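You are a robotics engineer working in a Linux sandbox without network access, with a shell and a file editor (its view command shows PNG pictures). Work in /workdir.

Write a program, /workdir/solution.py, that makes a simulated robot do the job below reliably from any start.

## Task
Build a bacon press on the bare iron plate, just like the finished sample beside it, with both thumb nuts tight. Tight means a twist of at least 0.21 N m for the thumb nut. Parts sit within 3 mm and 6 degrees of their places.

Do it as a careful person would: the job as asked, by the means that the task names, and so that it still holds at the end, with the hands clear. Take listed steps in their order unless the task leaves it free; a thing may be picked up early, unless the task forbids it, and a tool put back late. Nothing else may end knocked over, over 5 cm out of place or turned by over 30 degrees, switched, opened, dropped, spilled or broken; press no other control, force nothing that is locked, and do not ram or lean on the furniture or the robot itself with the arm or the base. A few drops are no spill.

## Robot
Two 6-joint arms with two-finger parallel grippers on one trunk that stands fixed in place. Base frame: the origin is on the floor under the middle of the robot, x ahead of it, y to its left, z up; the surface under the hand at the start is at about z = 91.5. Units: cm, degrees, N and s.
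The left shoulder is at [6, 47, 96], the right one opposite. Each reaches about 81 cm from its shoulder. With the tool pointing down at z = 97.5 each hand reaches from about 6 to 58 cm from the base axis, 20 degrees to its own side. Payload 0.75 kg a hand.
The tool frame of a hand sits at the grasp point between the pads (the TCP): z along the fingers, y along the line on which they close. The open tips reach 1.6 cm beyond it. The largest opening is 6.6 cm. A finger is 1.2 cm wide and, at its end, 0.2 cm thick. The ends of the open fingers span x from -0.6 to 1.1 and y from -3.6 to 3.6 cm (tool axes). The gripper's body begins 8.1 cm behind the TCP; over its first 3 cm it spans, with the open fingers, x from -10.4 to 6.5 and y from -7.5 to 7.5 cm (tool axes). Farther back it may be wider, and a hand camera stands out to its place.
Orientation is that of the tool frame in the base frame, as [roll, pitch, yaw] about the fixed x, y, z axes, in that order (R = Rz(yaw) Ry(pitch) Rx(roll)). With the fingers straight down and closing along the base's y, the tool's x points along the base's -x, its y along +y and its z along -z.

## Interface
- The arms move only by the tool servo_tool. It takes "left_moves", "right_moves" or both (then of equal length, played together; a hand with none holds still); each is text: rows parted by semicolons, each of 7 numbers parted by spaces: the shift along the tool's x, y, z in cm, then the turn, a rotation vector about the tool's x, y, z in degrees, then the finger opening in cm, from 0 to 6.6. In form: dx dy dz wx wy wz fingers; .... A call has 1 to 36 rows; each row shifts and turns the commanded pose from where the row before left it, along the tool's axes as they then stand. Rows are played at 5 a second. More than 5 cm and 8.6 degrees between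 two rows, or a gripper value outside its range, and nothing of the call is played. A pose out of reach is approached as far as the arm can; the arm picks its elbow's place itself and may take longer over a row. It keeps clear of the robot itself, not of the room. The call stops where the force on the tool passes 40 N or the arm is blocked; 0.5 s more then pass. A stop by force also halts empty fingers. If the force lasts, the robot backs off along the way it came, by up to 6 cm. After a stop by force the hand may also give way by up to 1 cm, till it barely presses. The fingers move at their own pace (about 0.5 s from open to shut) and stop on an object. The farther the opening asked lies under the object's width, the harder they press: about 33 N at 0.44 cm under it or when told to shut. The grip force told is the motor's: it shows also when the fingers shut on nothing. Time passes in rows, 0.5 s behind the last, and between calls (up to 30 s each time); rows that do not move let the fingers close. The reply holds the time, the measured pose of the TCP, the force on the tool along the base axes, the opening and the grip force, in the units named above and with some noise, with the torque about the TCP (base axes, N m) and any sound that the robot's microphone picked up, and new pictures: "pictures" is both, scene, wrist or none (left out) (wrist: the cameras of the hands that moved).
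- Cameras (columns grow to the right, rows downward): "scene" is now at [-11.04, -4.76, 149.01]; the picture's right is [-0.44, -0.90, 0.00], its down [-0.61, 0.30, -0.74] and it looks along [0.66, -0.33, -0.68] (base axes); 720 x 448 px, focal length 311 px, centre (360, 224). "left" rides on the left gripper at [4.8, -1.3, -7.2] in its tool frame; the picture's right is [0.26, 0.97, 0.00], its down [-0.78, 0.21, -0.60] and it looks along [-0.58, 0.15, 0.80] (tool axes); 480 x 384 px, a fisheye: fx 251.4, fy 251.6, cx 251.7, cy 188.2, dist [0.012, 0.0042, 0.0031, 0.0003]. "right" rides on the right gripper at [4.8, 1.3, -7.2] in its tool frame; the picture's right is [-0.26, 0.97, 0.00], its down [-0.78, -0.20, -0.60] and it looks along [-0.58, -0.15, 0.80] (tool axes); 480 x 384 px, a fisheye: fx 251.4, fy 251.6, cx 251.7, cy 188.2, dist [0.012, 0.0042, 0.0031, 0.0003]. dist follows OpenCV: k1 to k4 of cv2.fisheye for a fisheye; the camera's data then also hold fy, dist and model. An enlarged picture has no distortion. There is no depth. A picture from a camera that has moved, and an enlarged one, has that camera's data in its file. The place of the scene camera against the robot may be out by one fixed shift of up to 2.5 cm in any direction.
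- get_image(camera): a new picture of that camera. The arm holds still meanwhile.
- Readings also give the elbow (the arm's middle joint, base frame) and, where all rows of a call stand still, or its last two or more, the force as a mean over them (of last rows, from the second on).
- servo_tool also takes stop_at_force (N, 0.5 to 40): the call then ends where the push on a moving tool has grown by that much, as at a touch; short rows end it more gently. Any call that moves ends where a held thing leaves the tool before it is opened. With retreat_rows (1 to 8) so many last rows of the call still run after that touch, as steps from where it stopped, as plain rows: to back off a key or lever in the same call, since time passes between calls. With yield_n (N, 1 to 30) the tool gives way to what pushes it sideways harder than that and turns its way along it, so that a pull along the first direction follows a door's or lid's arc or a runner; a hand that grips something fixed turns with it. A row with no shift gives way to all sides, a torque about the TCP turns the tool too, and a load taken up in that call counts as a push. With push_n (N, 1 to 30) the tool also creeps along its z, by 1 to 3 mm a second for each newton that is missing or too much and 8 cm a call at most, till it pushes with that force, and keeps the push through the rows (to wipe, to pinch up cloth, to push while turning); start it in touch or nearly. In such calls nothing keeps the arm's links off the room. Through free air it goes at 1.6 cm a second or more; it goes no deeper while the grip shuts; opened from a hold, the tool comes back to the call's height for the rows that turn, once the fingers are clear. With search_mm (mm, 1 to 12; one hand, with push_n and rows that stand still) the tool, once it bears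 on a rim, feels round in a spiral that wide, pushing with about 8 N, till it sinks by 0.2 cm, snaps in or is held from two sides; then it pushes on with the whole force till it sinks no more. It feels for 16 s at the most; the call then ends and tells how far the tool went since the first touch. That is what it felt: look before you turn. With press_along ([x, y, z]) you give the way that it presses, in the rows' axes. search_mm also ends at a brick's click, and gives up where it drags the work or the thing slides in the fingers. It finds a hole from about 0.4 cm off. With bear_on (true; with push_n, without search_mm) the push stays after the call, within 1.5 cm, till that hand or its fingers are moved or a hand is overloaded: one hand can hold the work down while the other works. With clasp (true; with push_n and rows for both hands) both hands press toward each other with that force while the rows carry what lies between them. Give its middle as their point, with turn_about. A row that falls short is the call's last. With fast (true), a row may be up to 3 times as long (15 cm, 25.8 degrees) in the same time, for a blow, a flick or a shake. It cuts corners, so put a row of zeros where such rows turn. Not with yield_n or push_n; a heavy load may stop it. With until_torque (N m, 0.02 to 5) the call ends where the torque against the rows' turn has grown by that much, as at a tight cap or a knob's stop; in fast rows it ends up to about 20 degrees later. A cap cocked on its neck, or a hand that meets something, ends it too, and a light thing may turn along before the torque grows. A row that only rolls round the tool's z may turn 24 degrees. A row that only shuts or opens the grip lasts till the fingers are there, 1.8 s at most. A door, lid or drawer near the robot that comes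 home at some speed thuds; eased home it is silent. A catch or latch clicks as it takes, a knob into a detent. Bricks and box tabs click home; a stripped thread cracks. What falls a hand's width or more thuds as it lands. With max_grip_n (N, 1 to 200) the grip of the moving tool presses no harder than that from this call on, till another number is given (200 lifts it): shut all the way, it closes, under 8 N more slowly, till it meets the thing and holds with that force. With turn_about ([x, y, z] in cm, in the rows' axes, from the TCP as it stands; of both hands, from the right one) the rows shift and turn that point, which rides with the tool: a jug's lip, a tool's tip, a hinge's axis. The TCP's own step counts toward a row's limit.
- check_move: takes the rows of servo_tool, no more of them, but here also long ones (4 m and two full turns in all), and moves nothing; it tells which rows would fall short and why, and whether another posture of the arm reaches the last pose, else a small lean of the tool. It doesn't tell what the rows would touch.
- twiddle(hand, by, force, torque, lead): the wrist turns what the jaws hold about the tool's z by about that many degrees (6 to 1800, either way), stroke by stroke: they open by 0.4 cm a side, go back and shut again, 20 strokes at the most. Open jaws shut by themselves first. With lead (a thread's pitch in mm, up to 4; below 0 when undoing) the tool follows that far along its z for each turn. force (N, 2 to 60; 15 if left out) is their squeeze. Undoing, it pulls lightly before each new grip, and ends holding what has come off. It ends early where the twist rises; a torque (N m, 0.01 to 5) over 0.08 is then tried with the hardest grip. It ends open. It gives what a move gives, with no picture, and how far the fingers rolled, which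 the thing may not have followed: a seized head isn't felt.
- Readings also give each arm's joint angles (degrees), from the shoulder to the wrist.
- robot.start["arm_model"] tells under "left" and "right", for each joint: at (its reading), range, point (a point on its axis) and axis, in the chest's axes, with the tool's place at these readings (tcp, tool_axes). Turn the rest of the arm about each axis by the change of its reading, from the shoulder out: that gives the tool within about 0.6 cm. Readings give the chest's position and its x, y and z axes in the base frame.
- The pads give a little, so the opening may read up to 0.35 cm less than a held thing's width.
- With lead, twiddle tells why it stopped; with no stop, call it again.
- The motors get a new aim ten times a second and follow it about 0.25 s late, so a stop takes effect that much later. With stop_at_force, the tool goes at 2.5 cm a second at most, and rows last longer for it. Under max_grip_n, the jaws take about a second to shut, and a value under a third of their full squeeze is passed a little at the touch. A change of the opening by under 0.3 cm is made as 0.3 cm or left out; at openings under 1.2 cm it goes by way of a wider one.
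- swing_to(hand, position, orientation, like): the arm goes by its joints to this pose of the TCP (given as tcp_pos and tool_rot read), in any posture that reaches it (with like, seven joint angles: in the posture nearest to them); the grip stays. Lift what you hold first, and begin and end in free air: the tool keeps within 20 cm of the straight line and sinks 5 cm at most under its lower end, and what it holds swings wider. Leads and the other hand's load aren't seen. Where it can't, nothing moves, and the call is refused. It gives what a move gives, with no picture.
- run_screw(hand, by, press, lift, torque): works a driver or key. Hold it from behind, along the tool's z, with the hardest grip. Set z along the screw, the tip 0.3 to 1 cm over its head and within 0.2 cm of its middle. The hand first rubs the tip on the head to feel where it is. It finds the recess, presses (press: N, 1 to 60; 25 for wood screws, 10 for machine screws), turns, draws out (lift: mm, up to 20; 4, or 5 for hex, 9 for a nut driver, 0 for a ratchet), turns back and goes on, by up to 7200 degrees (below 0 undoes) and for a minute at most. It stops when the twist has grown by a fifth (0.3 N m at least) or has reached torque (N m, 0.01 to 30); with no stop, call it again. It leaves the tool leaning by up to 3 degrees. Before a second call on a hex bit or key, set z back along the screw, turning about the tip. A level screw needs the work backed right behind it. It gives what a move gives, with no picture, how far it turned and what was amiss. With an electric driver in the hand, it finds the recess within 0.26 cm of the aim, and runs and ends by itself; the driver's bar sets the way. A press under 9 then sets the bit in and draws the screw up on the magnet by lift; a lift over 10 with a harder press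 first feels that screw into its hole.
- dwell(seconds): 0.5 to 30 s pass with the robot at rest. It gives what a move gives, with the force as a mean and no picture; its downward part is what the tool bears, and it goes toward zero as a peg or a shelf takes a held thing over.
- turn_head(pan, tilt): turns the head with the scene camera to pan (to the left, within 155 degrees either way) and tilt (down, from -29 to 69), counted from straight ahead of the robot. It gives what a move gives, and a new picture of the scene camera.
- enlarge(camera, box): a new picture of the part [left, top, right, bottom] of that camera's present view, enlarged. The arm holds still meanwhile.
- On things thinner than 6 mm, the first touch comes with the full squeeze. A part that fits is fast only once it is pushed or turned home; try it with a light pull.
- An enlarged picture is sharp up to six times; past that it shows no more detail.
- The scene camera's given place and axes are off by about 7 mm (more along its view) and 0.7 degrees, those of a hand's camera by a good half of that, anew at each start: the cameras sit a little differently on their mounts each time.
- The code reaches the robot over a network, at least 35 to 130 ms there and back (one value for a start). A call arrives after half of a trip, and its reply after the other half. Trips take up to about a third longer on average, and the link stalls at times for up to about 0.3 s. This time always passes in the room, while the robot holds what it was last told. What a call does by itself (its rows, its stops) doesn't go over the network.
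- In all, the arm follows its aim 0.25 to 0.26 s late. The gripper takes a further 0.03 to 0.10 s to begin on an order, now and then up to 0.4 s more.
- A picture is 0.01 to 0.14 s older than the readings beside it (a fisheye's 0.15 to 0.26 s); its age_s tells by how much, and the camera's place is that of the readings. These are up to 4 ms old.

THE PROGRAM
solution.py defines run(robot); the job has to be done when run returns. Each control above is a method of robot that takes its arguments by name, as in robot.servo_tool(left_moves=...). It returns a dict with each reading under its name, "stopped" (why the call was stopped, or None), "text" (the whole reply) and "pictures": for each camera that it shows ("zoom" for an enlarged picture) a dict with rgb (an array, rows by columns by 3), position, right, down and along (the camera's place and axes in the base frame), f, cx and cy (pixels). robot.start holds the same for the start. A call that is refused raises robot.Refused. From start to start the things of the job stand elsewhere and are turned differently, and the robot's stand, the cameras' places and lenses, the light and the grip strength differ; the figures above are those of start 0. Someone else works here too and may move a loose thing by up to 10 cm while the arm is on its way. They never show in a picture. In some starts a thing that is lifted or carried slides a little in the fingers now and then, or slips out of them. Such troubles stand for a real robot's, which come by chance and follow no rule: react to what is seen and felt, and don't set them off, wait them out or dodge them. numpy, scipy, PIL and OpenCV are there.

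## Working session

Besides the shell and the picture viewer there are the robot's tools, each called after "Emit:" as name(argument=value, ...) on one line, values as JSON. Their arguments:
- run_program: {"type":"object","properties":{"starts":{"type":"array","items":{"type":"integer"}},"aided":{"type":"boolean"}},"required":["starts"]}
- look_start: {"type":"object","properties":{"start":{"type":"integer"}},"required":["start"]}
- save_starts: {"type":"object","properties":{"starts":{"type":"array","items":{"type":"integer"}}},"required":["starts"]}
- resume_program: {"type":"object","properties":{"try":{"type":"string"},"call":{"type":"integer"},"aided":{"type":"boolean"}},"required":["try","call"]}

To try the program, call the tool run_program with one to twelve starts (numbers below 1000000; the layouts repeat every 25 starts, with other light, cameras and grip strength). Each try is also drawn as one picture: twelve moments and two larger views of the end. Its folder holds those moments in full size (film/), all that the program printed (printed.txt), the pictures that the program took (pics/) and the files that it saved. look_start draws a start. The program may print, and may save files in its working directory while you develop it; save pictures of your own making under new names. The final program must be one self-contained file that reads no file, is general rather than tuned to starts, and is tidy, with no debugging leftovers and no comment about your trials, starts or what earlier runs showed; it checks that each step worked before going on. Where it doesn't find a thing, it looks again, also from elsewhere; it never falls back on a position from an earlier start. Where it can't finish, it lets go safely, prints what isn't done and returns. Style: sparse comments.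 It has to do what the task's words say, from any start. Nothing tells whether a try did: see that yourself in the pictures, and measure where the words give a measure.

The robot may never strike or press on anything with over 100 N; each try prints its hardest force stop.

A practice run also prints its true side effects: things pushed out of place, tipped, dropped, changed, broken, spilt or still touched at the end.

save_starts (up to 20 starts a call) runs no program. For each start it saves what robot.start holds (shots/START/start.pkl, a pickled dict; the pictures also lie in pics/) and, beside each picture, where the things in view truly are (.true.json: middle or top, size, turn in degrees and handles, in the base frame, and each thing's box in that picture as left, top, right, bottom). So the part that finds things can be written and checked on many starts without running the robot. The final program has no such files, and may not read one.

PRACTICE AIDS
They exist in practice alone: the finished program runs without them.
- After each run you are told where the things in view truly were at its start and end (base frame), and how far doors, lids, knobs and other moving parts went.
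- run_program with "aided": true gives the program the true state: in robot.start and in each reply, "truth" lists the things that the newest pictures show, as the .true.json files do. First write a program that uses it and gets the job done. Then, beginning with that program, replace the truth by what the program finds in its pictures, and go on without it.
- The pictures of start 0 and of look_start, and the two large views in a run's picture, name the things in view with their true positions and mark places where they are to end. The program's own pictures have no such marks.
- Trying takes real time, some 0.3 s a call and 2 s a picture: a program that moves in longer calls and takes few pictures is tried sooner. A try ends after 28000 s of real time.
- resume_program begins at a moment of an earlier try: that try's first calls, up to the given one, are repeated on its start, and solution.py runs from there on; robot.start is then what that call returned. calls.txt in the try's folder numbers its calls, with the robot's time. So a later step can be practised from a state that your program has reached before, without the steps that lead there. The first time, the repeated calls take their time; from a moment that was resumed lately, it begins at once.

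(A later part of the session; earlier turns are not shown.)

```bash
cd /workdir; cat src/b_vision.py src/c_belief.py src/e_survey.py
```

```text
# ---------------------------------------------------------------- pictures

def camera_pose(picture):
    axes = Rotation.from_matrix(np.c_[picture['right'], picture['down'], picture['along']])
    return pose(picture['position'], axes.as_matrix())


class View:
    """A picture, with its lens and the edges in it."""

    def __init__(self, picture):
        self.rgb = picture['rgb']
        self.f, self.centre = picture['f'], np.array([picture['cx'], picture['cy']]) - 0.5
        self.dist = picture.get('dist')
        self.size = np.array(self.rgb.shape[1::-1])
        self.tone = cv2.GaussianBlur(16 * np.sqrt(self.rgb.astype(np.float32) + 8), (0, 0), 0.7)
        self.maps = {}

    def pixels(self, X):
        if self.dist is None:
            return self.centre + self.f * X[..., :2] / np.maximum(X[..., 2:], 0.3)
        r = np.linalg.norm(X[..., :2], axis=-1, keepdims=True) + 1e-9
        a = np.arctan2(r, X[..., 2:])
        return self.centre + self.f * X[..., :2] / r * a * np.polyval(np.r_[self.dist[::-1], 1], a * a)

    def rays(self, U):
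        return np.c_[(np.atleast_2d(U) - self.centre) / self.f, np.ones(len(np.atleast_2d(U)))]

    def inside(self, U, margin=3):
        return np.all((U > margin) & (U < self.size - 1 - margin), axis=-1)

    def sample(self, image, U):
        U = U.astype(np.float32)
        return cv2.remap(image, U[..., 0], U[..., 1], cv2.INTER_LINEAR, borderMode=cv2.BORDER_REPLICATE)

    def edge_maps(self, spread):
        """Edge strength in 8 directions, widened to the given number of pixels."""
        if spread not in self.maps:
            gx, gy = (cv2.Sobel(self.tone, -1, *d, scale=1 / 8) for d in ((1, 0), (0, 1)))
            g = np.sqrt((gx ** 2 + gy ** 2).mean(2))
            sharp = np.maximum(g - 0.7 * cv2.GaussianBlur(g, (0, 0), 3), 0)
            angle = np.arctan2(2 * (gx * gy).sum(2), (gx ** 2 - gy ** 2).sum(2)) / 2
            maps = [sharp / (sharp + 1.5) * np.cos(angle - k * np.pi / 8) ** 8 for k in range(8)]
            maps = [cv2.dilate(m.astype(np.float32), np.ones((spread, spread))) for m in maps]
            self.maps[spread] = np.array([cv2.GaussianBlur(m, (0, 0), 0.3 * spread + 0.3) for m in maps])
        return self.maps[spread]

    def cover(self, solids, grow=3):
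        """Mask of what convex solids (in camera axes) hide."""
        mask = np.zeros(self.rgb.shape[:2], np.uint8)
        for X in solids:
            X = X[X[:, 2] > 0.3]
            if len(X) > 2:
                hull = cv2.convexHull(np.clip(self.pixels(X), -2e4, 2e4).astype(np.int32))
                cv2.fillConvexPoly(mask, hull, 1)
        return cv2.dilate(mask, np.ones((2 * grow + 1,) * 2)) > 0


def silhouette(solid, T):
    X = apply(T, solid)
    d = X.mean(0) / np.linalg.norm(X.mean(0))
    a = np.cross(d, [0, 1, 0])
    plane = np.c_[X @ a, X @ np.cross(d, a)] / np.maximum(X @ d, 0.1)[:, None]
    order = cv2.convexHull((plane * 1000).astype(np.float32), returnPoints=False).ravel()
    return solid[np.r_[order, order[0]]]


def contour(view, shape, T, hidden=None, count=240):
    """Points on the edges that the view should show, with their pixels, normals and motion per twist."""
    lines = [silhouette(s, T) for s in shape.solids]
    if inv(T)[2, 3] > shape.height or not shape.solids:
        lines += shape.lines
    A, B = np.vstack([c[:-1] for c in lines]), np.vstack([c[1:] for c in lines])
    ends = [np.clip(view.pixels(apply(T, X)), -view.size, 2 * view.size) for X in (A, B)]
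    run = np.r_[0, np.cumsum(np.linalg.norm(ends[1] - ends[0], axis=1) + 1e-9)]
    gap = max(2.0, run[-1] / count)
    at = np.arange(gap / 2, run[-1], gap)
    i = np.searchsorted(run, at) - 1
    along = B[i] - A[i]
    X = A[i] + along * ((at - run[i]) / (run[i + 1] - run[i]))[:, None]
    U = view.pixels(apply(T, X))
    t = view.pixels(apply(T, X + 0.01 * along)) - U
    N = np.c_[t[:, 1], -t[:, 0]] / (np.linalg.norm(t, axis=1, keepdims=True) + 1e-12)
    ok = view.inside(U) & (apply(T, X)[:, 2] > 1)
    if hidden is not None:
        ok[ok] = ~hidden(apply(T, X[ok]), tuple(U[ok, ::-1].T.astype(int)))
    X, U, N = X[ok], U[ok], N[ok]
    J = np.stack([view.pixels(apply(T @ step(e), X)) - U for e in 1e-4 * np.eye(6)], -1) / 1e-4
    return U, N, J, ok.mean() if len(ok) else 0.0


def root(cov):
    value, vector = np.linalg.eigh(cov)
    return vector * np.sqrt(np.maximum(value, 0))


def rough_match(view, U, N, J, L):
    """Grid search along the three most uncertain ways in which the contour can move."""
    _, size, ways = np.linalg.svd(np.einsum('ni,nij->nj', N, J) @ L / np.sqrt(len(U) / 2), full_matrices=False)
    size, ways = size[:3], ways[:3]
    if size[0] < 1.2:
        return np.zeros(6), 2.0
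    spread = 3
    while np.prod(2 * np.ceil(3 * size / spread) + 1) > 15000:
        spread += 2
    axes = [np.arange(-int(3 * s / spread + 0.5), int(3 * s / spread + 0.5) + 1) * spread / max(s, 1e-6) for s in size]
    Z = np.stack(np.meshgrid(*axes), -1).reshape(-1, 3)
    Z = Z[(Z ** 2).sum(1) < 11]
    some = slice(None, None, max(1, len(U) // 110))
    V = U[some] + np.einsum('nij,kj->kni', J[some] @ L @ ways.T, Z)
    V = np.clip(V + 0.5, 0, view.size - 1).astype(int)
    bins = np.round(np.arctan2(N[some, 1], N[some, 0]) / (np.pi / 8)).astype(int) % 8
    score = view.edge_maps(spread)[bins, V[..., 1], V[..., 0]].mean(1) - 0.004 * (Z ** 2).sum(1)
    return L @ ways.T @ Z[score.argmax()], float(spread)


def edge_peaks(view, U, N, reach):
    """Offsets and strengths of the edges that cross each normal."""
    offsets = np.arange(-reach - 1, reach + 1.1, 0.5)
    line = U[:, None] + offsets[:, None] * N[:, None]
    side = np.c_[-N[:, 1], N[:, 0]][:, None]
    left, middle, right = (view.sample(view.tone, line + k * side) for k in (-1.0, 0.0, 1.0))
    tone = (left + middle + right) / 3
    g = np.sqrt(((tone[:, 2:] - tone[:, :-2]) ** 2).mean(2))
    across = np.sqrt(((right - left)[:, 2:-2] ** 2).mean(2)) / 2
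    a, b, c = g[:, :-2], g[:, 1:-1], g[:, 2:]
    peak = (b > a) & (b >= c) & (across < 0.6 * b + 0.3)
    place = offsets[2:-2] + 0.25 * (a - c) / np.minimum(a - 2 * b + c, -1e-6)
    b = np.maximum(b - 0.8, 0)
    return np.where(peak, place, 0), np.where(peak, b / (b + 3), 0)


class Sighting:
    """A shape fitted to a view: its pose T there, and the evidence as a quadratic (H, g) about T."""

    def __init__(self, view, shape, T0, cov, hidden=None):
        self.T, self.score, self.seen = T0, 0.0, 0.0
        self.H, self.g = np.zeros((6, 6)), np.zeros(6)
        L = root(cov)
        U, N, J, _ = contour(view, shape, T0, hidden)
        if len(U) < 20:
            return
        twist, width = rough_match(view, U, N, J, L)
        for width in (1.5 * width, max(0.6 * width, 1.5), 1.0):
            T = T0 @ step(twist)
            U, N, J, self.seen = contour(view, shape, T, hidden)
            if len(U) < 20:
                return
            place, strength = edge_peaks(view, U, N, np.ceil(2.5 * width))
            A, move, n = np.einsum('ni,nij->nj', N, J), np.zeros(6), np.arange(len(U))
            for w in width * np.array([1.0, 0.85, 0.7, 0.6]):
                fit = strength * np.exp(-0.5 * ((place - (A @ move)[:, None]) / w) ** 2)
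                best = fit.argmax(1)
                weight = fit[n, best] * min(1.0, 60 / len(U)) / (0.7 * w) ** 2
                H, g = A.T @ (A * weight[:, None]), A.T @ (weight * place[n, best])
                z = np.linalg.solve(np.eye(6) + L.T @ H @ L, L.T @ (g + H @ twist))
                move = L @ z - twist
            twist = twist + move
        self.T, self.H, self.g = T0 @ step(twist), H, g - H @ move
        self.score = float((strength * np.exp(-0.5 * (place - (A @ move)[:, None]) ** 2)).max(1).mean())
        self.points = U + N * (A @ move)[:, None], fit[n, best]


# ---------------------------------------------------------------- estimates

def nudged(value, twist):
    return value @ step(twist) if value.ndim == 2 else value + twist


class Belief:
    """Poses and joint offsets, six numbers each, with their common covariance (a Kalman filter)."""

    def __init__(self):
        self.value, self.slot, self.P = {}, {}, np.zeros((0, 0))

    def reset(self, key, value, sigma):
        if key not in self.slot:
            self.slot[key] = len(self.P) + np.arange(6)
            self.P = np.pad(self.P, (0, 6))
        self.P[self.slot[key]] = self.P[:, self.slot[key]] = 0
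        self.value[key] = value
        self.loosen(key, sigma)

    def loosen(self, key, sigma):
        self.P[self.slot[key], self.slot[key]] += np.square(sigma)

    def predict(self, model):
        T, J = model(self.value), np.zeros((6, len(self.P)))
        for key, slot in self.slot.items():
            for i, e in zip(slot, 1e-5 * np.eye(6)):
                J[:, i] = between(T, model({**self.value, key: nudged(self.value[key], e)})) / 1e-5
        return T, J

    def update(self, model, sighting, floor):
        """Takes in a sighting of model(values), trusting it no further than the covariance floor."""
        soften = np.linalg.inv(np.eye(6) + sighting.H @ floor)
        H, g = soften @ sighting.H, soften @ sighting.g
        before, change = self.value, np.zeros(len(self.P))
        for _ in range(2):
            T, J = self.predict(model)
            gain = self.P @ J.T @ np.linalg.inv(np.eye(6) + H @ J @ self.P @ J.T)
            change = gain @ (g - H @ (between(sighting.T, T) - J @ change))
            self.value = {key: nudged(before[key], change[slot]) for key, slot in self.slot.items()}
        self.P = self.P - gain @ H @ J @ self.P
        self.P = (self.P + self.P.T) / 2


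def on_top(spread, turn):
    """Doubt about a thing that stands on a level surface."""
    return np.array([spread, spread, 0, 0, 0, turn * DEG])


class Thing:
    """Something whose pose is kept in the belief, relative to what carries it (a hand, the plate or nothing)."""

    def __init__(self, belief, kind):
        self.belief, self.kind, self.shape = belief, kind, SHAPES[kind]
        self.known, self.carrier = False, None

    def put(self, T, sigma, carrier=None):
        self.known, self.carrier = True, carrier
        self.belief.reset(self, T, sigma * np.r_[np.ones(5), not self.shape.round])

    def locate(self, values=None):
        values = values or self.belief.value
        return self.carrier.locate(values) @ values[self] if self.carrier else values[self]

    @property
    def xy(self):
        return self.locate()[:2, 3]

    def distance(self, X):
        X = apply(inv(self.locate()), X)
        return np.min([block.distance(X) for block in self.shape.blocks], axis=0)


# ---------------------------------------------------------------- the view from the head

WORK_LOW, WORK_HIGH = np.array([24.0, -68.0]), np.array([69.0, 38.0])
# Brightness against the table top, and the log ratios of red to green and of green to blue.
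COLOURS = {'plate': (0.17, 0.05, 0.06), 'sample': (0.17, 0.05, 0.06), 'weight': (0.35, 0.02, 0.01),
           'shield': (0.41, 0.47, 0.36), 'grip': (0.33, 0.25, 0.23), 'spacer': (0.7, 0.0, 0.0),
           'ferrule': (0.5, 0.2, 0.62), 'nut': (0.46, 0.21, 0.66), 'table': (0.95, 0.0, 0.0)}


def stitched(tiles, f, low, high):
    """One picture, with the table top equally bright all over, from enlarged parts of one view."""
    size = np.ceil((high - low) * f).astype(int)
    rays = low + (lattice((0, 0), size - 1, 1).reshape(*size, 2).swapaxes(0, 1) + 0.5) / f
    total, weights = np.zeros((*size[::-1], 3), np.float32), np.full((*size[::-1], 1), 1e-6, np.float32)
    for tile in tiles:
        view = View(tile)
        U = view.centre + view.f * rays
        rgb = view.sample(view.rgb, U).astype(np.float32)
        weight = np.clip(np.minimum(U, view.size - 1 - U).min(-1, keepdims=True), 0, 30).astype(np.float32)
        shared = (weight[..., 0] > 0) & (weights[..., 0] > 1)
        gain = (total / weights)[shared].sum() / rgb[shared].sum() if shared.any() else 1.0
        total += gain * rgb * weight
        weights += weight
    rgb = total / weights
    grey = rgb.min(2)
    white = np.median(rgb[grey > 0.8 * np.percentile(grey, 90)], axis=0)
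    return {'rgb': rgb * (200 / white), 'f': f, 'cx': -low[0] * f, 'cy': -low[1] * f}


class Overview(View):
    """The stitched picture of the work area, and the search for things in it."""

    def __init__(self, picture, camera):
        super().__init__(picture)
        self.camera = camera
        logs = np.log((cv2.GaussianBlur(self.rgb, (0, 0), 1.0) + 2) / 200)
        self.colour = np.dstack([np.log(np.exp(logs).mean(2)), -np.diff(logs, axis=2)])
        self.bare = cv2.morphologyEx((self.likeness('table') > 0.3).astype(np.uint8), cv2.MORPH_OPEN, np.ones((5, 5)))
        _, labels, stats, _ = cv2.connectedComponentsWithStats(self.bare)
        top = (labels == 1 + stats[1:, cv2.CC_STAT_AREA].argmax()).astype(np.uint8)
        self.table = cv2.fillConvexPoly(np.zeros_like(top), cv2.convexHull(cv2.findNonZero(top)), 1)
        self.unclaimed = self.table > 0

    def likeness(self, kind):
        if kind not in self.maps:
            bright, red, blue = COLOURS[kind]
            off = (self.colour - [np.log(bright), red, blue]) / [0.27, 0.07 + 0.1 * red, 0.07 + 0.15 * blue]
            self.maps[kind] = np.exp(-0.5 * (off ** 2).sum(2)).astype(np.float32)
        return self.maps[kind]

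    def at(self, image, X):
        U = self.pixels(apply(inv(self.camera()), X))
        return self.sample(image, U.reshape(len(X), -1, 2)).reshape(U.shape[:-1]) * self.inside(U, 0)

    def on_table(self, X):
        """Whether points lie on the top; the table's front face looks the same, hence the second test."""
        return (self.at(self.table, X) > 0) & (self.at(self.table, X - 3.5 * UP) > 0)

    def solids(self, blocks, T):
        return [apply(inv(self.camera()) @ T, block.solid) for block in blocks]

    def claim(self, shape, T):
        self.unclaimed &= ~self.cover(self.solids(shape.blocks, T), 2)

    def fit(self, kind, shape, T, sigma):
        """The sighting of a shape near the pose T, with its place in the room and its merit."""
        hidden = self.cover(self.solids(shape.stack, T)) | ~self.unclaimed & (self.table > 0)
        found = Sighting(self, shape, inv(self.camera()) @ T, np.diag(sigma ** 2), lambda X, pixels: hidden[pixels])
        found.place = self.camera() @ found.T
        face = self.cover(self.solids(shape.blocks[:1], found.place), 0) & ~hidden
        colour = self.likeness(kind)[face].mean() if face.any() else 0.0
        found.merit = found.score * min(1.0, colour / 0.35, found.seen / 0.45)
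        return found

    def find_long(self, kind, shape):
        """The best sighting of a bar or a plate: a patch of its colour first, then its edges."""
        cell = 1 / 3
        grid = lattice(WORK_LOW, WORK_HIGH, cell)
        grid = np.c_[grid, np.full(len(grid), TABLE + 0.7 * shape.height)].reshape(len(np.unique(grid[:, 0])), -1, 3)
        patch = self.at(self.likeness(kind) * self.unclaimed, grid).astype(np.float32)
        near = lattice((-12, -12), (12, 12), cell).reshape(73, 73, 2)
        yaws, answers = np.arange(0, 180, 7.5) * DEG, []
        for yaw in yaws:
            beyond = (np.abs(near @ about_z(yaw)[:2, :2]) - [shape.length / 2, shape.width / 2]).max(2)
            inner, band = beyond < 0, (beyond > 0.8) & (beyond < 2)
            answers.append(cv2.filter2D(patch, -1, inner / inner.sum() - 0.7 * band / band.sum(),
                                        borderType=cv2.BORDER_CONSTANT))
        answers, fits = np.array(answers), []
        for _ in range(1 if kind == 'plate' else 2):
            k, i, j = np.unravel_index(answers.argmax(), answers.shape)
            fits.append(self.fit(kind, shape, flat(grid[i, j], yaws[k]), on_top(1.0, 5)))
            answers[:, np.linalg.norm(grid - grid[i, j], axis=2) < 5] = -1
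        return max(fits, key=lambda fit: fit.merit)

    def specks(self):
        """Rays to small things that nothing known accounts for."""
        grey = np.float32(self.tone.min(2))
        gx, gy = (cv2.Sobel(grey, -1, *d, scale=1 / 8) * self.unclaimed for d in ((1, 0), (0, 1)))
        size = np.sqrt(gx ** 2 + gy ** 2) + 4
        xx, xy, yy = (cv2.GaussianBlur(a * b / size ** 2, (0, 0), 10) for a, b in ((gx, gx), (gx, gy), (gy, gy)))
        corner = (xx + yy) / 2 - np.hypot((xx - yy) / 2, xy)
        v, u = np.nonzero((corner == cv2.dilate(corner, np.ones((15, 15)))) & (corner > 0.006) & self.unclaimed)
        order = np.argsort(-corner[v, u])[:25]
        return self.rays(np.c_[u, v][order]) @ self.camera()[:3, :3].T

    def find_round(self, kinds):
        """Sightings of small round parts, as (kind, sighting), the best first and none on top of another."""
        fits, eye = [], self.camera()[:3, 3]
        for ray in self.specks():
            for kind in kinds:
                xy = (eye + ray * (TABLE + 0.7 * SHAPES[kind].height - eye[2]) / ray[2])[:2]
                if np.all((xy > WORK_LOW) & (xy < WORK_HIGH)):
                    fits.append((kind, self.fit(kind, SHAPES[kind], flat(xy), on_top(0.8, 0))))
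        best = []
        for kind, fit in sorted(fits, key=lambda pair: -pair[1].merit):
            if fit.merit > 0.42 and all(np.linalg.norm((fit.place - other.place)[:2, 3]) > 1.8 for _, other in best):
                best.append((kind, fit))
        return best
```

```bash
cd /workdir; cat src/f_watch.py src/g_plan.py
```

```text
# ---------------------------------------------------------------- keeping track of things

# The stack as on the sample, from below: part, place along the plate, height of its underside.
STEPS = [('weight', 0, 1.2), ('spacer', -STUD_X, 2.4), ('spacer', STUD_X, 2.4), ('shield', 0, 5.1),
         ('ferrule', -STUD_X, 6.1), ('ferrule', STUD_X, 6.1), ('grip', 0, 7.7),
         ('nut', -STUD_X, 9.7), ('nut', STUD_X, 9.7)]


def doubt(T, across, along, turn):
    """The covariance that remains for a pose T in a camera, however well its edges fit."""
    ray = T[:3, :3].T @ T[:3, 3] / np.linalg.norm(T[:3, 3])
    floor = np.diag([across ** 2] * 3 + [(turn * DEG) ** 2] * 3)
    floor[:3, :3] += along ** 2 * np.outer(ray, ray)
    return floor


class Watcher:
    """Knows where things are, from the head camera and the hand cameras."""

    def __init__(self, robot):
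        self.robot, self.belief = robot, Belief()
        self.arms = self.right, self.left = [Arm(robot, side, self.belief) for side in ('right', 'left')]
        self.things = [Thing(self.belief, kind) for kind in ['plate', 'sample'] + [row[0] for row in STEPS]]
        self.plate, self.mounted = self.things[0], []
        self.tips = {x: Thing(self.belief, 'tip') for x in (-STUD_X, STUD_X)}
        for x, tip in self.tips.items():
            tip.put(pose((x, 0, STUD_TOP - tip.shape.height)), np.zeros(6), self.plate)
        picture = robot.turn_head(pan=-10, tilt=45)['pictures']['scene']
        self.head, self.told_head, self.overview = View(picture), camera_pose(picture), None
        self.belief.reset('scene', self.told_head, [1.6] * 3 + [0.7 * DEG] * 3)

    def standing(self, *apart):
        return [thing for thing in self.things if thing.known and thing.carrier not in self.arms and thing not in apart]

    def stack_height(self):
        return max([SLAB] + [row[2] + SHAPES[row[0]].height for row in STEPS[:len(self.mounted)]])

    def survey(self):
        """Looks over the whole work area with the head camera."""
        X = apply(inv(self.told_head), lattice((*WORK_LOW + 2, TABLE), (*WORK_HIGH - 2, TABLE + 2), 200))
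        low, high = (X[:, :2] / X[:, 2:]).min(0), (X[:, :2] / X[:, 2:]).max(0)
        half, tiles = 0.4 * self.head.size / self.head.size[0], []
        for middle in lattice((low + half) / half, (high - half) / half, 1.85) * half:
            U = np.clip(self.head.centre + self.head.f * middle, self.head.f * half, self.head.size - self.head.f * half)
            box = [int(v) for v in np.r_[U - self.head.f * half, U + self.head.f * half]]
            tiles.append(self.robot.enlarge(camera='scene', box=box)['pictures']['zoom'])
        self.overview = Overview(stitched(tiles, 900, low, high), lambda values=None: (values or self.belief.value)['scene'])
        self.search(self.overview, [thing for thing in self.things if thing.carrier is None])

    def search(self, view, things):
        """Finds things again where they were, or else anywhere in the view."""
        shapes = {thing: plate(self.stack_height()) if thing is self.plate else thing.shape for thing in things}
        missing = list(things)

        def accept(thing, found):
            thing.put(found.place, on_top(10, 30))
            self.belief.update(lambda values: inv(view.camera(values)) @ thing.locate(values), found,
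                               doubt(found.T, 0.15, 1.0, 1.0))
            view.claim(shapes[thing], thing.locate())
            missing.remove(thing)

        for thing in sorted((t for t in things if t.known), key=lambda t: t.xy[0]):
            found = view.fit(thing.kind, shapes[thing], thing.locate(), on_top(0.4, 2))
            if found.merit > 0.38:
                accept(thing, found)
        for thing in [t for t in missing if not t.shape.round]:
            found = view.find_long(thing.kind, shapes[thing])
            if thing.known and found.place[:3, 0] @ thing.locate()[:3, 0] < 0:
                found = view.fit(thing.kind, shapes[thing], found.place @ pose(R=about_z(np.pi)), on_top(0.4, 2))
            if found.merit > 0.38:
                accept(thing, found)
        for _ in range(2):
            kinds = sorted({thing.kind for thing in missing if thing.shape.round})
            for kind, found in view.find_round(kinds) if kinds else []:
                alike = [thing for thing in missing if thing.kind == kind]
                if alike:
                    accept(min(alike, key=lambda t: np.linalg.norm(t.xy - found.place[:2, 3]) if t.known else 0), found)

    def screen(self, arm, view, thing):
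        """A test for which points of a thing the hand or other things hide from the hand camera."""
        camera, others = arm.camera(), self.standing(thing, thing.carrier)
        solids = [apply(inv(self.belief.value[arm.mount]), finger_solid(s, arm.width)) for s in (-1, 1)]
        if arm.held not in (None, thing):
            solids.append(apply(inv(camera) @ arm.held.locate(), arm.held.shape.blocks[0].solid))
        mask = view.cover(solids, int(view.f / 70))

        def hidden(X, pixels):
            shares = np.maximum(1 - np.arange(0.5, 14, 0.5) / np.linalg.norm(X, axis=1, keepdims=True), 0)
            rays = apply(camera, X[:, None] * shares[..., None])
            return np.any([mask[pixels]] + [other.distance(rays).min(1) < 0.1 for other in others], axis=0)
        return hidden

    def expect(self, arm, thing):
        def model(values):
            return inv(arm.camera(values)) @ thing.locate(values)
        T, J = self.belief.predict(model)
        return model, T, 1.5 ** 2 * J @ self.belief.P @ J.T

    def sight(self, arm, view, thing, least=0.4):
        """Fits a thing in a hand camera's view, and takes that in if the fit is good."""
        model, T, cov = self.expect(arm, thing)
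        distance = np.linalg.norm(T[:3, 3])
        floor = doubt(T, 0.003 * distance, 0.04 * distance / min(thing.shape.length, 6), 2.0 if thing.shape.round else 0.3)
        found = Sighting(view, thing.shape, T, cov + floor, self.screen(arm, view, thing))
        good = found.score > least and found.seen > 0.17
        if good:
            self.belief.update(model, found, floor)
        return good

    def look(self, arm, thing):
        """Takes a picture of a thing, enlarged if it is small, and tells whether it is where it should be."""
        box = None
        if thing.shape.round:
            _, T, cov = self.expect(arm, thing)
            U = arm.lens.pixels(apply(T, thing.shape.blocks[0].solid))
            margin = 8 + 2.5 * arm.lens.f * np.sqrt(np.trace(cov[:3, :3])) / np.linalg.norm(T[:3, 3])
            half = np.clip(np.ptp(U, axis=0).max() / 2 + margin, 90 if thing.kind == 'nut' else 50, 130)
            middle = np.clip(U.mean(0), half, arm.lens.size - half)
            box = np.r_[middle - half, middle + half]
        return self.sight(arm, View(arm.picture(box)), thing)

    def in_sight(self, arm, thing):
        T = inv(arm.camera()) @ thing.locate()
        return contour(arm.lens, thing.shape, T, self.screen(arm, arm.lens, thing))[3] > 0.6

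    def viewpoints(self, arm, T, studs):
        """Poses beside T, one for each of the studs, from which the hand camera would tell most about their tips."""
        q, views, chosen = arm.q, [], []
        for shift in lattice((-3, -9, 0), (6, 9, 0), 3):
            P = shifted(T, about_z(heading(T[:3, 0])) @ shift)
            if arm.reaches(P, 10, arm.laden):
                arm.q = arm.joints_for(P)
                seen_as = inv(arm.camera()) @ self.plate.locate()
                U, N, J, seen = contour(arm.lens, self.plate.shape, seen_as, self.screen(arm, arm.lens, self.plate))
                A = np.einsum('ni,nij->nj', N, J)
                views.append((0.005 * np.linalg.norm(shift) + 3 * max(0, 0.23 - seen), P, 240 * A.T @ A / max(len(U), 60)))
        arm.q = q
        tips = np.vstack([np.c_[np.eye(3), -np.cross(np.eye(3), [x, 0, STUD_TOP])][:2] for x in studs])
        known = np.diag(np.array([0.5, 0.5, 0.3, 0.5 * DEG, 0.5 * DEG, 1 * DEG]) ** -2)
        while views and len(chosen) < len(studs):
            best = np.argmin([cost + np.sqrt(np.trace(tips @ np.linalg.inv(known + H) @ tips.T)) for cost, _, H in views])
            _, P, H = views.pop(best)
            chosen, known = chosen + [P], known + H
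        return chosen or [T]

    def look_around(self, arm):
        """Learns the arm's errors from all that its camera shows. Returns how many things that was."""
        view, eye = View(arm.picture()), arm.camera()[:3, 3]
        near = [thing for thing in self.standing() if np.linalg.norm(thing.xy - eye[:2]) < 42]
        count = 0
        for thing in sorted(near, key=lambda t: (t.shape.round, np.linalg.norm(t.xy - eye[:2]))):
            middle = arm.lens.pixels(apply(inv(arm.camera()), thing.locate()[:3, 3]))
            if thing.kind != 'sample' and view.inside(middle, 35) and (count or not thing.shape.round):
                count += self.sight(arm, view, thing, 0.5)
        return count

    def look_at_fingers(self, arm):
        def model(values):
            return inv(values[arm.mount])
        T, J = self.belief.predict(model)
        found = Sighting(View(arm.picture()), finger_edges(arm.width), T, 1.5 ** 2 * J @ self.belief.P @ J.T)
        if found.score > 0.55:
            self.belief.update(model, found, doubt(T, 0.05, 0.12, 0.6))
        return found.score > 0.55


# ---------------------------------------------------------------- planning

# Height of the finger tips over a part's underside, and how far up the pads its middle lies.
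HOLDS = {'weight': (0.25, 0.45), 'shield': (0.2, 0.4), 'grip': (0.45, 0.6), 'spacer': (1.2, 0.8),
         'ferrule': (0.4, 0.6), 'nut': (0.5, 0.5), 'plate': (1.2, 0.8)}
LEANS = np.array([0, 15, -15, 30, 45]) * DEG
TILTS = {'weight': 5 * DEG, 'shield': 6 * DEG, 'grip': 15 * DEG}
HOVER, CRUISE = STUD_TOP + 1.3, 17.0
STATION = 33.0, 47.5  # distances from the shoulder at which a stud can be worked on from straight above

Grasp = namedtuple('Grasp', 'cost arm yaw lean tilt')


def cheapest(options):
    return min((option for option in options if option), key=lambda option: option[0], default=None)


def holding(kind, W, yaw, lean, tilt=0.0):
    """The tool's pose when it holds a part that stands at W."""
    tip, depth = HOLDS[kind]
    R, pad = facing(yaw, lean, tilt), 0.1 if kind == 'nut' and not lean else 0.35
    rise = tip + depth * np.cos(lean) + 0.55 * abs(np.sin(lean)) + 0.45 * SHAPES[kind].width * abs(np.sin(tilt))
    return pose(W[:3, 3] + UP * rise - R @ [pad, 0, FINGER_TIP - depth], R)


def backed(T, kind):
    return T @ pose((0, 0, -9 if kind == 'plate' else -SHAPES[kind].height - 2.2))


def opening_for(kind):
    return 4.0 if kind == 'plate' else min(6.6, SHAPES[kind].width + 1.6)


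def line(A, B, count):
    return [A @ step(between(A, B) * t) for t in np.linspace(0, 1, count)]


class Planner(Watcher):
    """Chooses grasps, free places and the plate's way, by reach and by clearance."""

    def room(self, poses, opening, load=None, apart=()):
        """The least gap between things and the hand, or a load given as points in the tool frame."""
        fingers = [finger(s, opening, z) for s in (-1, 1) for z in np.linspace(FINGER_TIP, -6, 8)]
        cloud = np.vstack([GRIPPER_BODY] + fingers + ([] if load is None else [load]))
        X = np.array([apply(T, cloud) for T in poses])
        bulk = np.broadcast_to(0.6 * (np.arange(len(cloud)) < len(GRIPPER_BODY)), X.shape[:2])
        low = X[..., 2] < TABLE + 15
        gaps = [thing.distance(X[low]) - bulk[low] for thing in self.standing(*apart)]
        return min(np.min(gaps, initial=3.0), X[bulk > 0][:, 2].min() - TABLE - 0.6)

    def descent(self, arm, T, laden=False):
        return [arm.locate(q=q) for q in arm.pace(arm.joints_for(arm.raised(T, CRUISE, laden)), arm.joints_for(T), 2.0)]

    def room_to_hold(self, arm, thing, W, yaw, lean, tilt):
        """The clearance for taking a thing at W or leaving it there; negative if that cannot be done."""
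        T = holding(thing.kind, W, yaw, lean, tilt)
        back, laden = backed(T, thing.kind), thing.kind == 'weight'
        if not (arm.reaches(T, 5, laden) and arm.reaches(back, 5)):
            return -1.0
        apart = () if thing is self.plate else (thing,)
        gap = self.room(line(T, back, 5) + self.descent(arm, back), opening_for(thing.kind), apart=apart)
        if gap > 0 and apart:
            load = apply(inv(T) @ flat(W[:2, 3], yaw), thing.shape.foot)
            gap = min(gap, self.room(self.descent(arm, T, laden), thing.shape.width, load, apart))
        return gap

    def grasp(self, arm, thing, W, lean, tilt=0.0, clearance=None):
        """The grasp at this lean with much clearance and little roll, or None."""
        outward, options = arm.outward(W[:2, 3]), []
        turns = np.arange(-150, 151, 15) * DEG
        if not thing.shape.round and thing is not self.plate:
            turns = wrap(yaw_of(W) - outward + np.array([0, np.pi]))
        for turn in sorted(turns, key=abs):
            angles = outward + turn, lean, -np.sign(turn) * tilt
            gap = (clearance or self.room_to_hold)(arm, thing, W, *angles)
            if gap > 0.25:
                options.append(Grasp(2 * max(0, 1.5 - gap) + 0.3 * abs(turn) + 5 * abs(lean) + 4 * bool(tilt), arm, *angles))
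            if gap > 1.5:
                break
        return cheapest(options)

    def on_stud(self, x, height):
        return self.plate.locate() @ pose((x, 0, height))

    def room_to_mount(self, arm, part, W, yaw, lean, tilt):
        heights = np.linspace(max(W[2, 3], TABLE + 3.4), TABLE + HOVER, 5)
        poses = [holding(part.kind, flat(W[:2, 3], z=z), yaw, lean, tilt) for z in heights]
        reached = all(arm.reaches(T, 1, part.kind == 'weight') for T in poses)
        return self.room(poses, opening_for(part.kind), apart=[part] + self.mounted) if reached else -1.0

    def plan_mount(self, part, x, seat):
        """(cost, part, grasp, yaw on the stud) if the right arm can take the part and mount it in one go."""
        plans = []
        for lean in LEANS[:1 if part.kind == 'nut' else 3]:
            take = self.grasp(self.right, part, part.locate(), lean)
            leave = take and self.grasp(self.right, part, self.on_stud(x, seat), lean, clearance=self.room_to_mount)
            plans.append(leave and (take.cost + leave.cost, part, take, leave.yaw))
        return cheapest(plans)

    def spots(self, part, lane):
        """Free places on the table as (cost, pose); the cheap ones are in easy reach of the right arm."""
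        grid, spots = lattice(WORK_LOW, WORK_HIGH - [9, 0], 2.0), []
        far = self.right.radius(grid)
        away = np.linalg.norm(grid - part.xy, axis=1)
        cost = 0.5 * np.maximum(far - 49, 0) + np.maximum(36 - far, 0) + 0.08 * away
        cost += 0.2 * np.clip(grid[:, 1] + 32, 0, 20) * bool(lane)
        origins = np.c_[grid, np.full(len(grid), TABLE)][:, None]
        for yaw in [0] if part.shape.round else np.arange(0, 180, 22.5) * DEG:
            X = origins + part.shape.foot @ about_z(yaw).T
            gaps = [thing.distance(X) - 1.5 * (thing.shape.width > 9) for thing in self.standing(part)]
            gaps += [self.plate.shape.blocks[0].distance(apply(inv(P), X)) - 2 for P in lane]
            gap = np.min(gaps, axis=(0, 2))
            free = (gap > 1.8) & (away > 3) & self.overview.on_table(X - [2, 0, 0]).all(1)
            free &= self.overview.at(self.overview.bare, X).mean(1) > 0.8
            spots += [(cost[i] + 1.5 * max(0, 4.5 - gap[i]), flat(grid[i], yaw)) for i in np.nonzero(free)[0]]
        return sorted(spots, key=lambda spot: spot[0])

    def later_cost(self, part, W):
        """What it will cost the right arm to fetch the part from W."""
        for k, lean in enumerate(LEANS):
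            grasp = self.grasp(self.right, part, W, lean)
            if grasp:
                return grasp.cost + 3 * (k > (0 if part.kind == 'nut' else 2))
        return 20.0

    def plan_spot(self, arm, part, lean, spots):
        """(cost, pose, yaw) of the best of the spots at which the arm can leave the part, or None."""
        best, tried = None, 0
        for cost, W in spots:
            if best and (cost + 5 * abs(lean) + 1 > best[0] or tried > 25):
                break
            leave = arm.radius(W[:2, 3]) < 58 + 22 * abs(lean) and self.grasp(arm, part, W, lean)
            if leave:
                best, tried = cheapest([best, (cost + leave.cost + self.later_cost(part, W), W, leave.yaw)]), tried + 1
        return best

    def plan_relay(self, part, lane=()):
        """(cost, grasp, spot, yaw there) for moving a part to a better place, or None."""
        spots, plans, W = self.spots(part, lane), [], part.locate()
        for arm in self.arms:
            for lean in LEANS:
                take = self.grasp(arm, part, W, lean) or self.grasp(arm, part, W, lean, TILTS.get(part.kind, 0.0))
                best = cheapest(plans)
                if take and spots and not (best and best[0] < take.cost + spots[0][0] + 5 * abs(lean) + 1):
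                    leave = self.plan_spot(arm, part, lean, spots)
                    plans.append(leave and (take.cost + leave[0], take, *leave[1:]))
        return cheapest(plans)

    def in_station(self, P, spare=0.0):
        far = self.right.radius(apply(P, [[-STUD_X, 0, 0], [STUD_X, 0, 0]]))
        return STATION[0] + spare < far.min() and far.max() < STATION[1] - spare

    def sweep(self, x, shift):
        """Poses that the plate may take when it is pulled by a stud, keeping its bearing or trailing behind."""
        P, stud, poses = self.plate.locate(), self.on_stud(x, 0)[:3, 3], []
        slant = wrap(heading(P[:3, 3] - stud) - heading(-shift))
        for t in np.linspace(0, 1, int(np.linalg.norm(shift) / 3) + 2)[1:]:
            turn = 2 * np.arctan(np.tan(slant / 2) * np.exp(-t * np.linalg.norm(shift) / 12)) - slant
            poses += [pose(stud + t * shift, about_z(a)) @ pose(-stud) @ P for a in (0, turn)]
        return poses

    def lanes(self, studs):
        """Ways to pull the plate into the station, as (stud, shift, swept poses, parts in the way), the best first."""
        others, slab, lanes = self.standing(self.plate, *self.mounted), self.plate.shape.blocks[0], []
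        feet = np.vstack([apply(thing.locate(), thing.shape.foot) for thing in others])
        owners = np.repeat(np.arange(len(others)), [len(thing.shape.foot) for thing in others])
        grid = lattice(WORK_LOW, WORK_HIGH, 1.5)
        for goal in grid[np.abs(self.right.radius(grid) - np.mean(STATION)) < 6]:
            for x in studs:
                shift = np.r_[goal - self.on_stud(x, 0)[:2, 3], 0]
                poses = self.sweep(x, shift)
                rim = np.array([apply(P, self.plate.shape.foot) - [1.5, 0, 0] for P in poses[-2:]])
                if not all(self.in_station(P, 1.0) for P in poses[-2:]) or not self.overview.on_table(rim).all():
                    continue
                gaps = np.array([slab.distance(apply(inv(P), feet)) for P in poses])
                before = slab.distance(apply(inv(self.plate.locate()), feet))
                close = (gaps.min(0) < np.minimum(2.0, before - 0.3)) | (gaps[-2:].min(0) < np.minimum(3.0, before - 0.3))
                blocking = [others[i] for i in np.unique(owners[close])]
                if all(thing.kind != 'sample' for thing in blocking):
                    cost = np.linalg.norm(shift) + 7 * len(blocking) + 0.5 * max(0, poses[-1][1, 3] + 24)
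                    lanes.append((cost, x, shift, poses, blocking))
        return [lane[1:] for lane in sorted(lanes, key=lambda lane: lane[0])]

    def plan_pull(self, W, grasps, shift):
        """(cost, grasp, shift) for as much of the shift as one hold on the stud at W allows, or None."""
        shifts, plans = np.linspace(0, min(1, 18 / np.linalg.norm(shift)), 6)[1:, None] * shift, []
        for grasp in grasps:
            T = holding('plate', W, grasp.yaw, grasp.lean)
            done = np.cumprod([grasp.arm.reaches(P, 3) and grasp.arm.reaches(backed(P, 'plate'))
                               and self.room([P], 4.0, apart=[self.plate] + self.mounted) > 0.8
                               for P in (shifted(T, d) for d in shifts)]).sum()
            plans.append(done > 1 and (grasp.cost + 2 * (grasp.arm is self.left) - 2 * done, grasp, shifts[done - 1]))
        return cheapest(plans)
```

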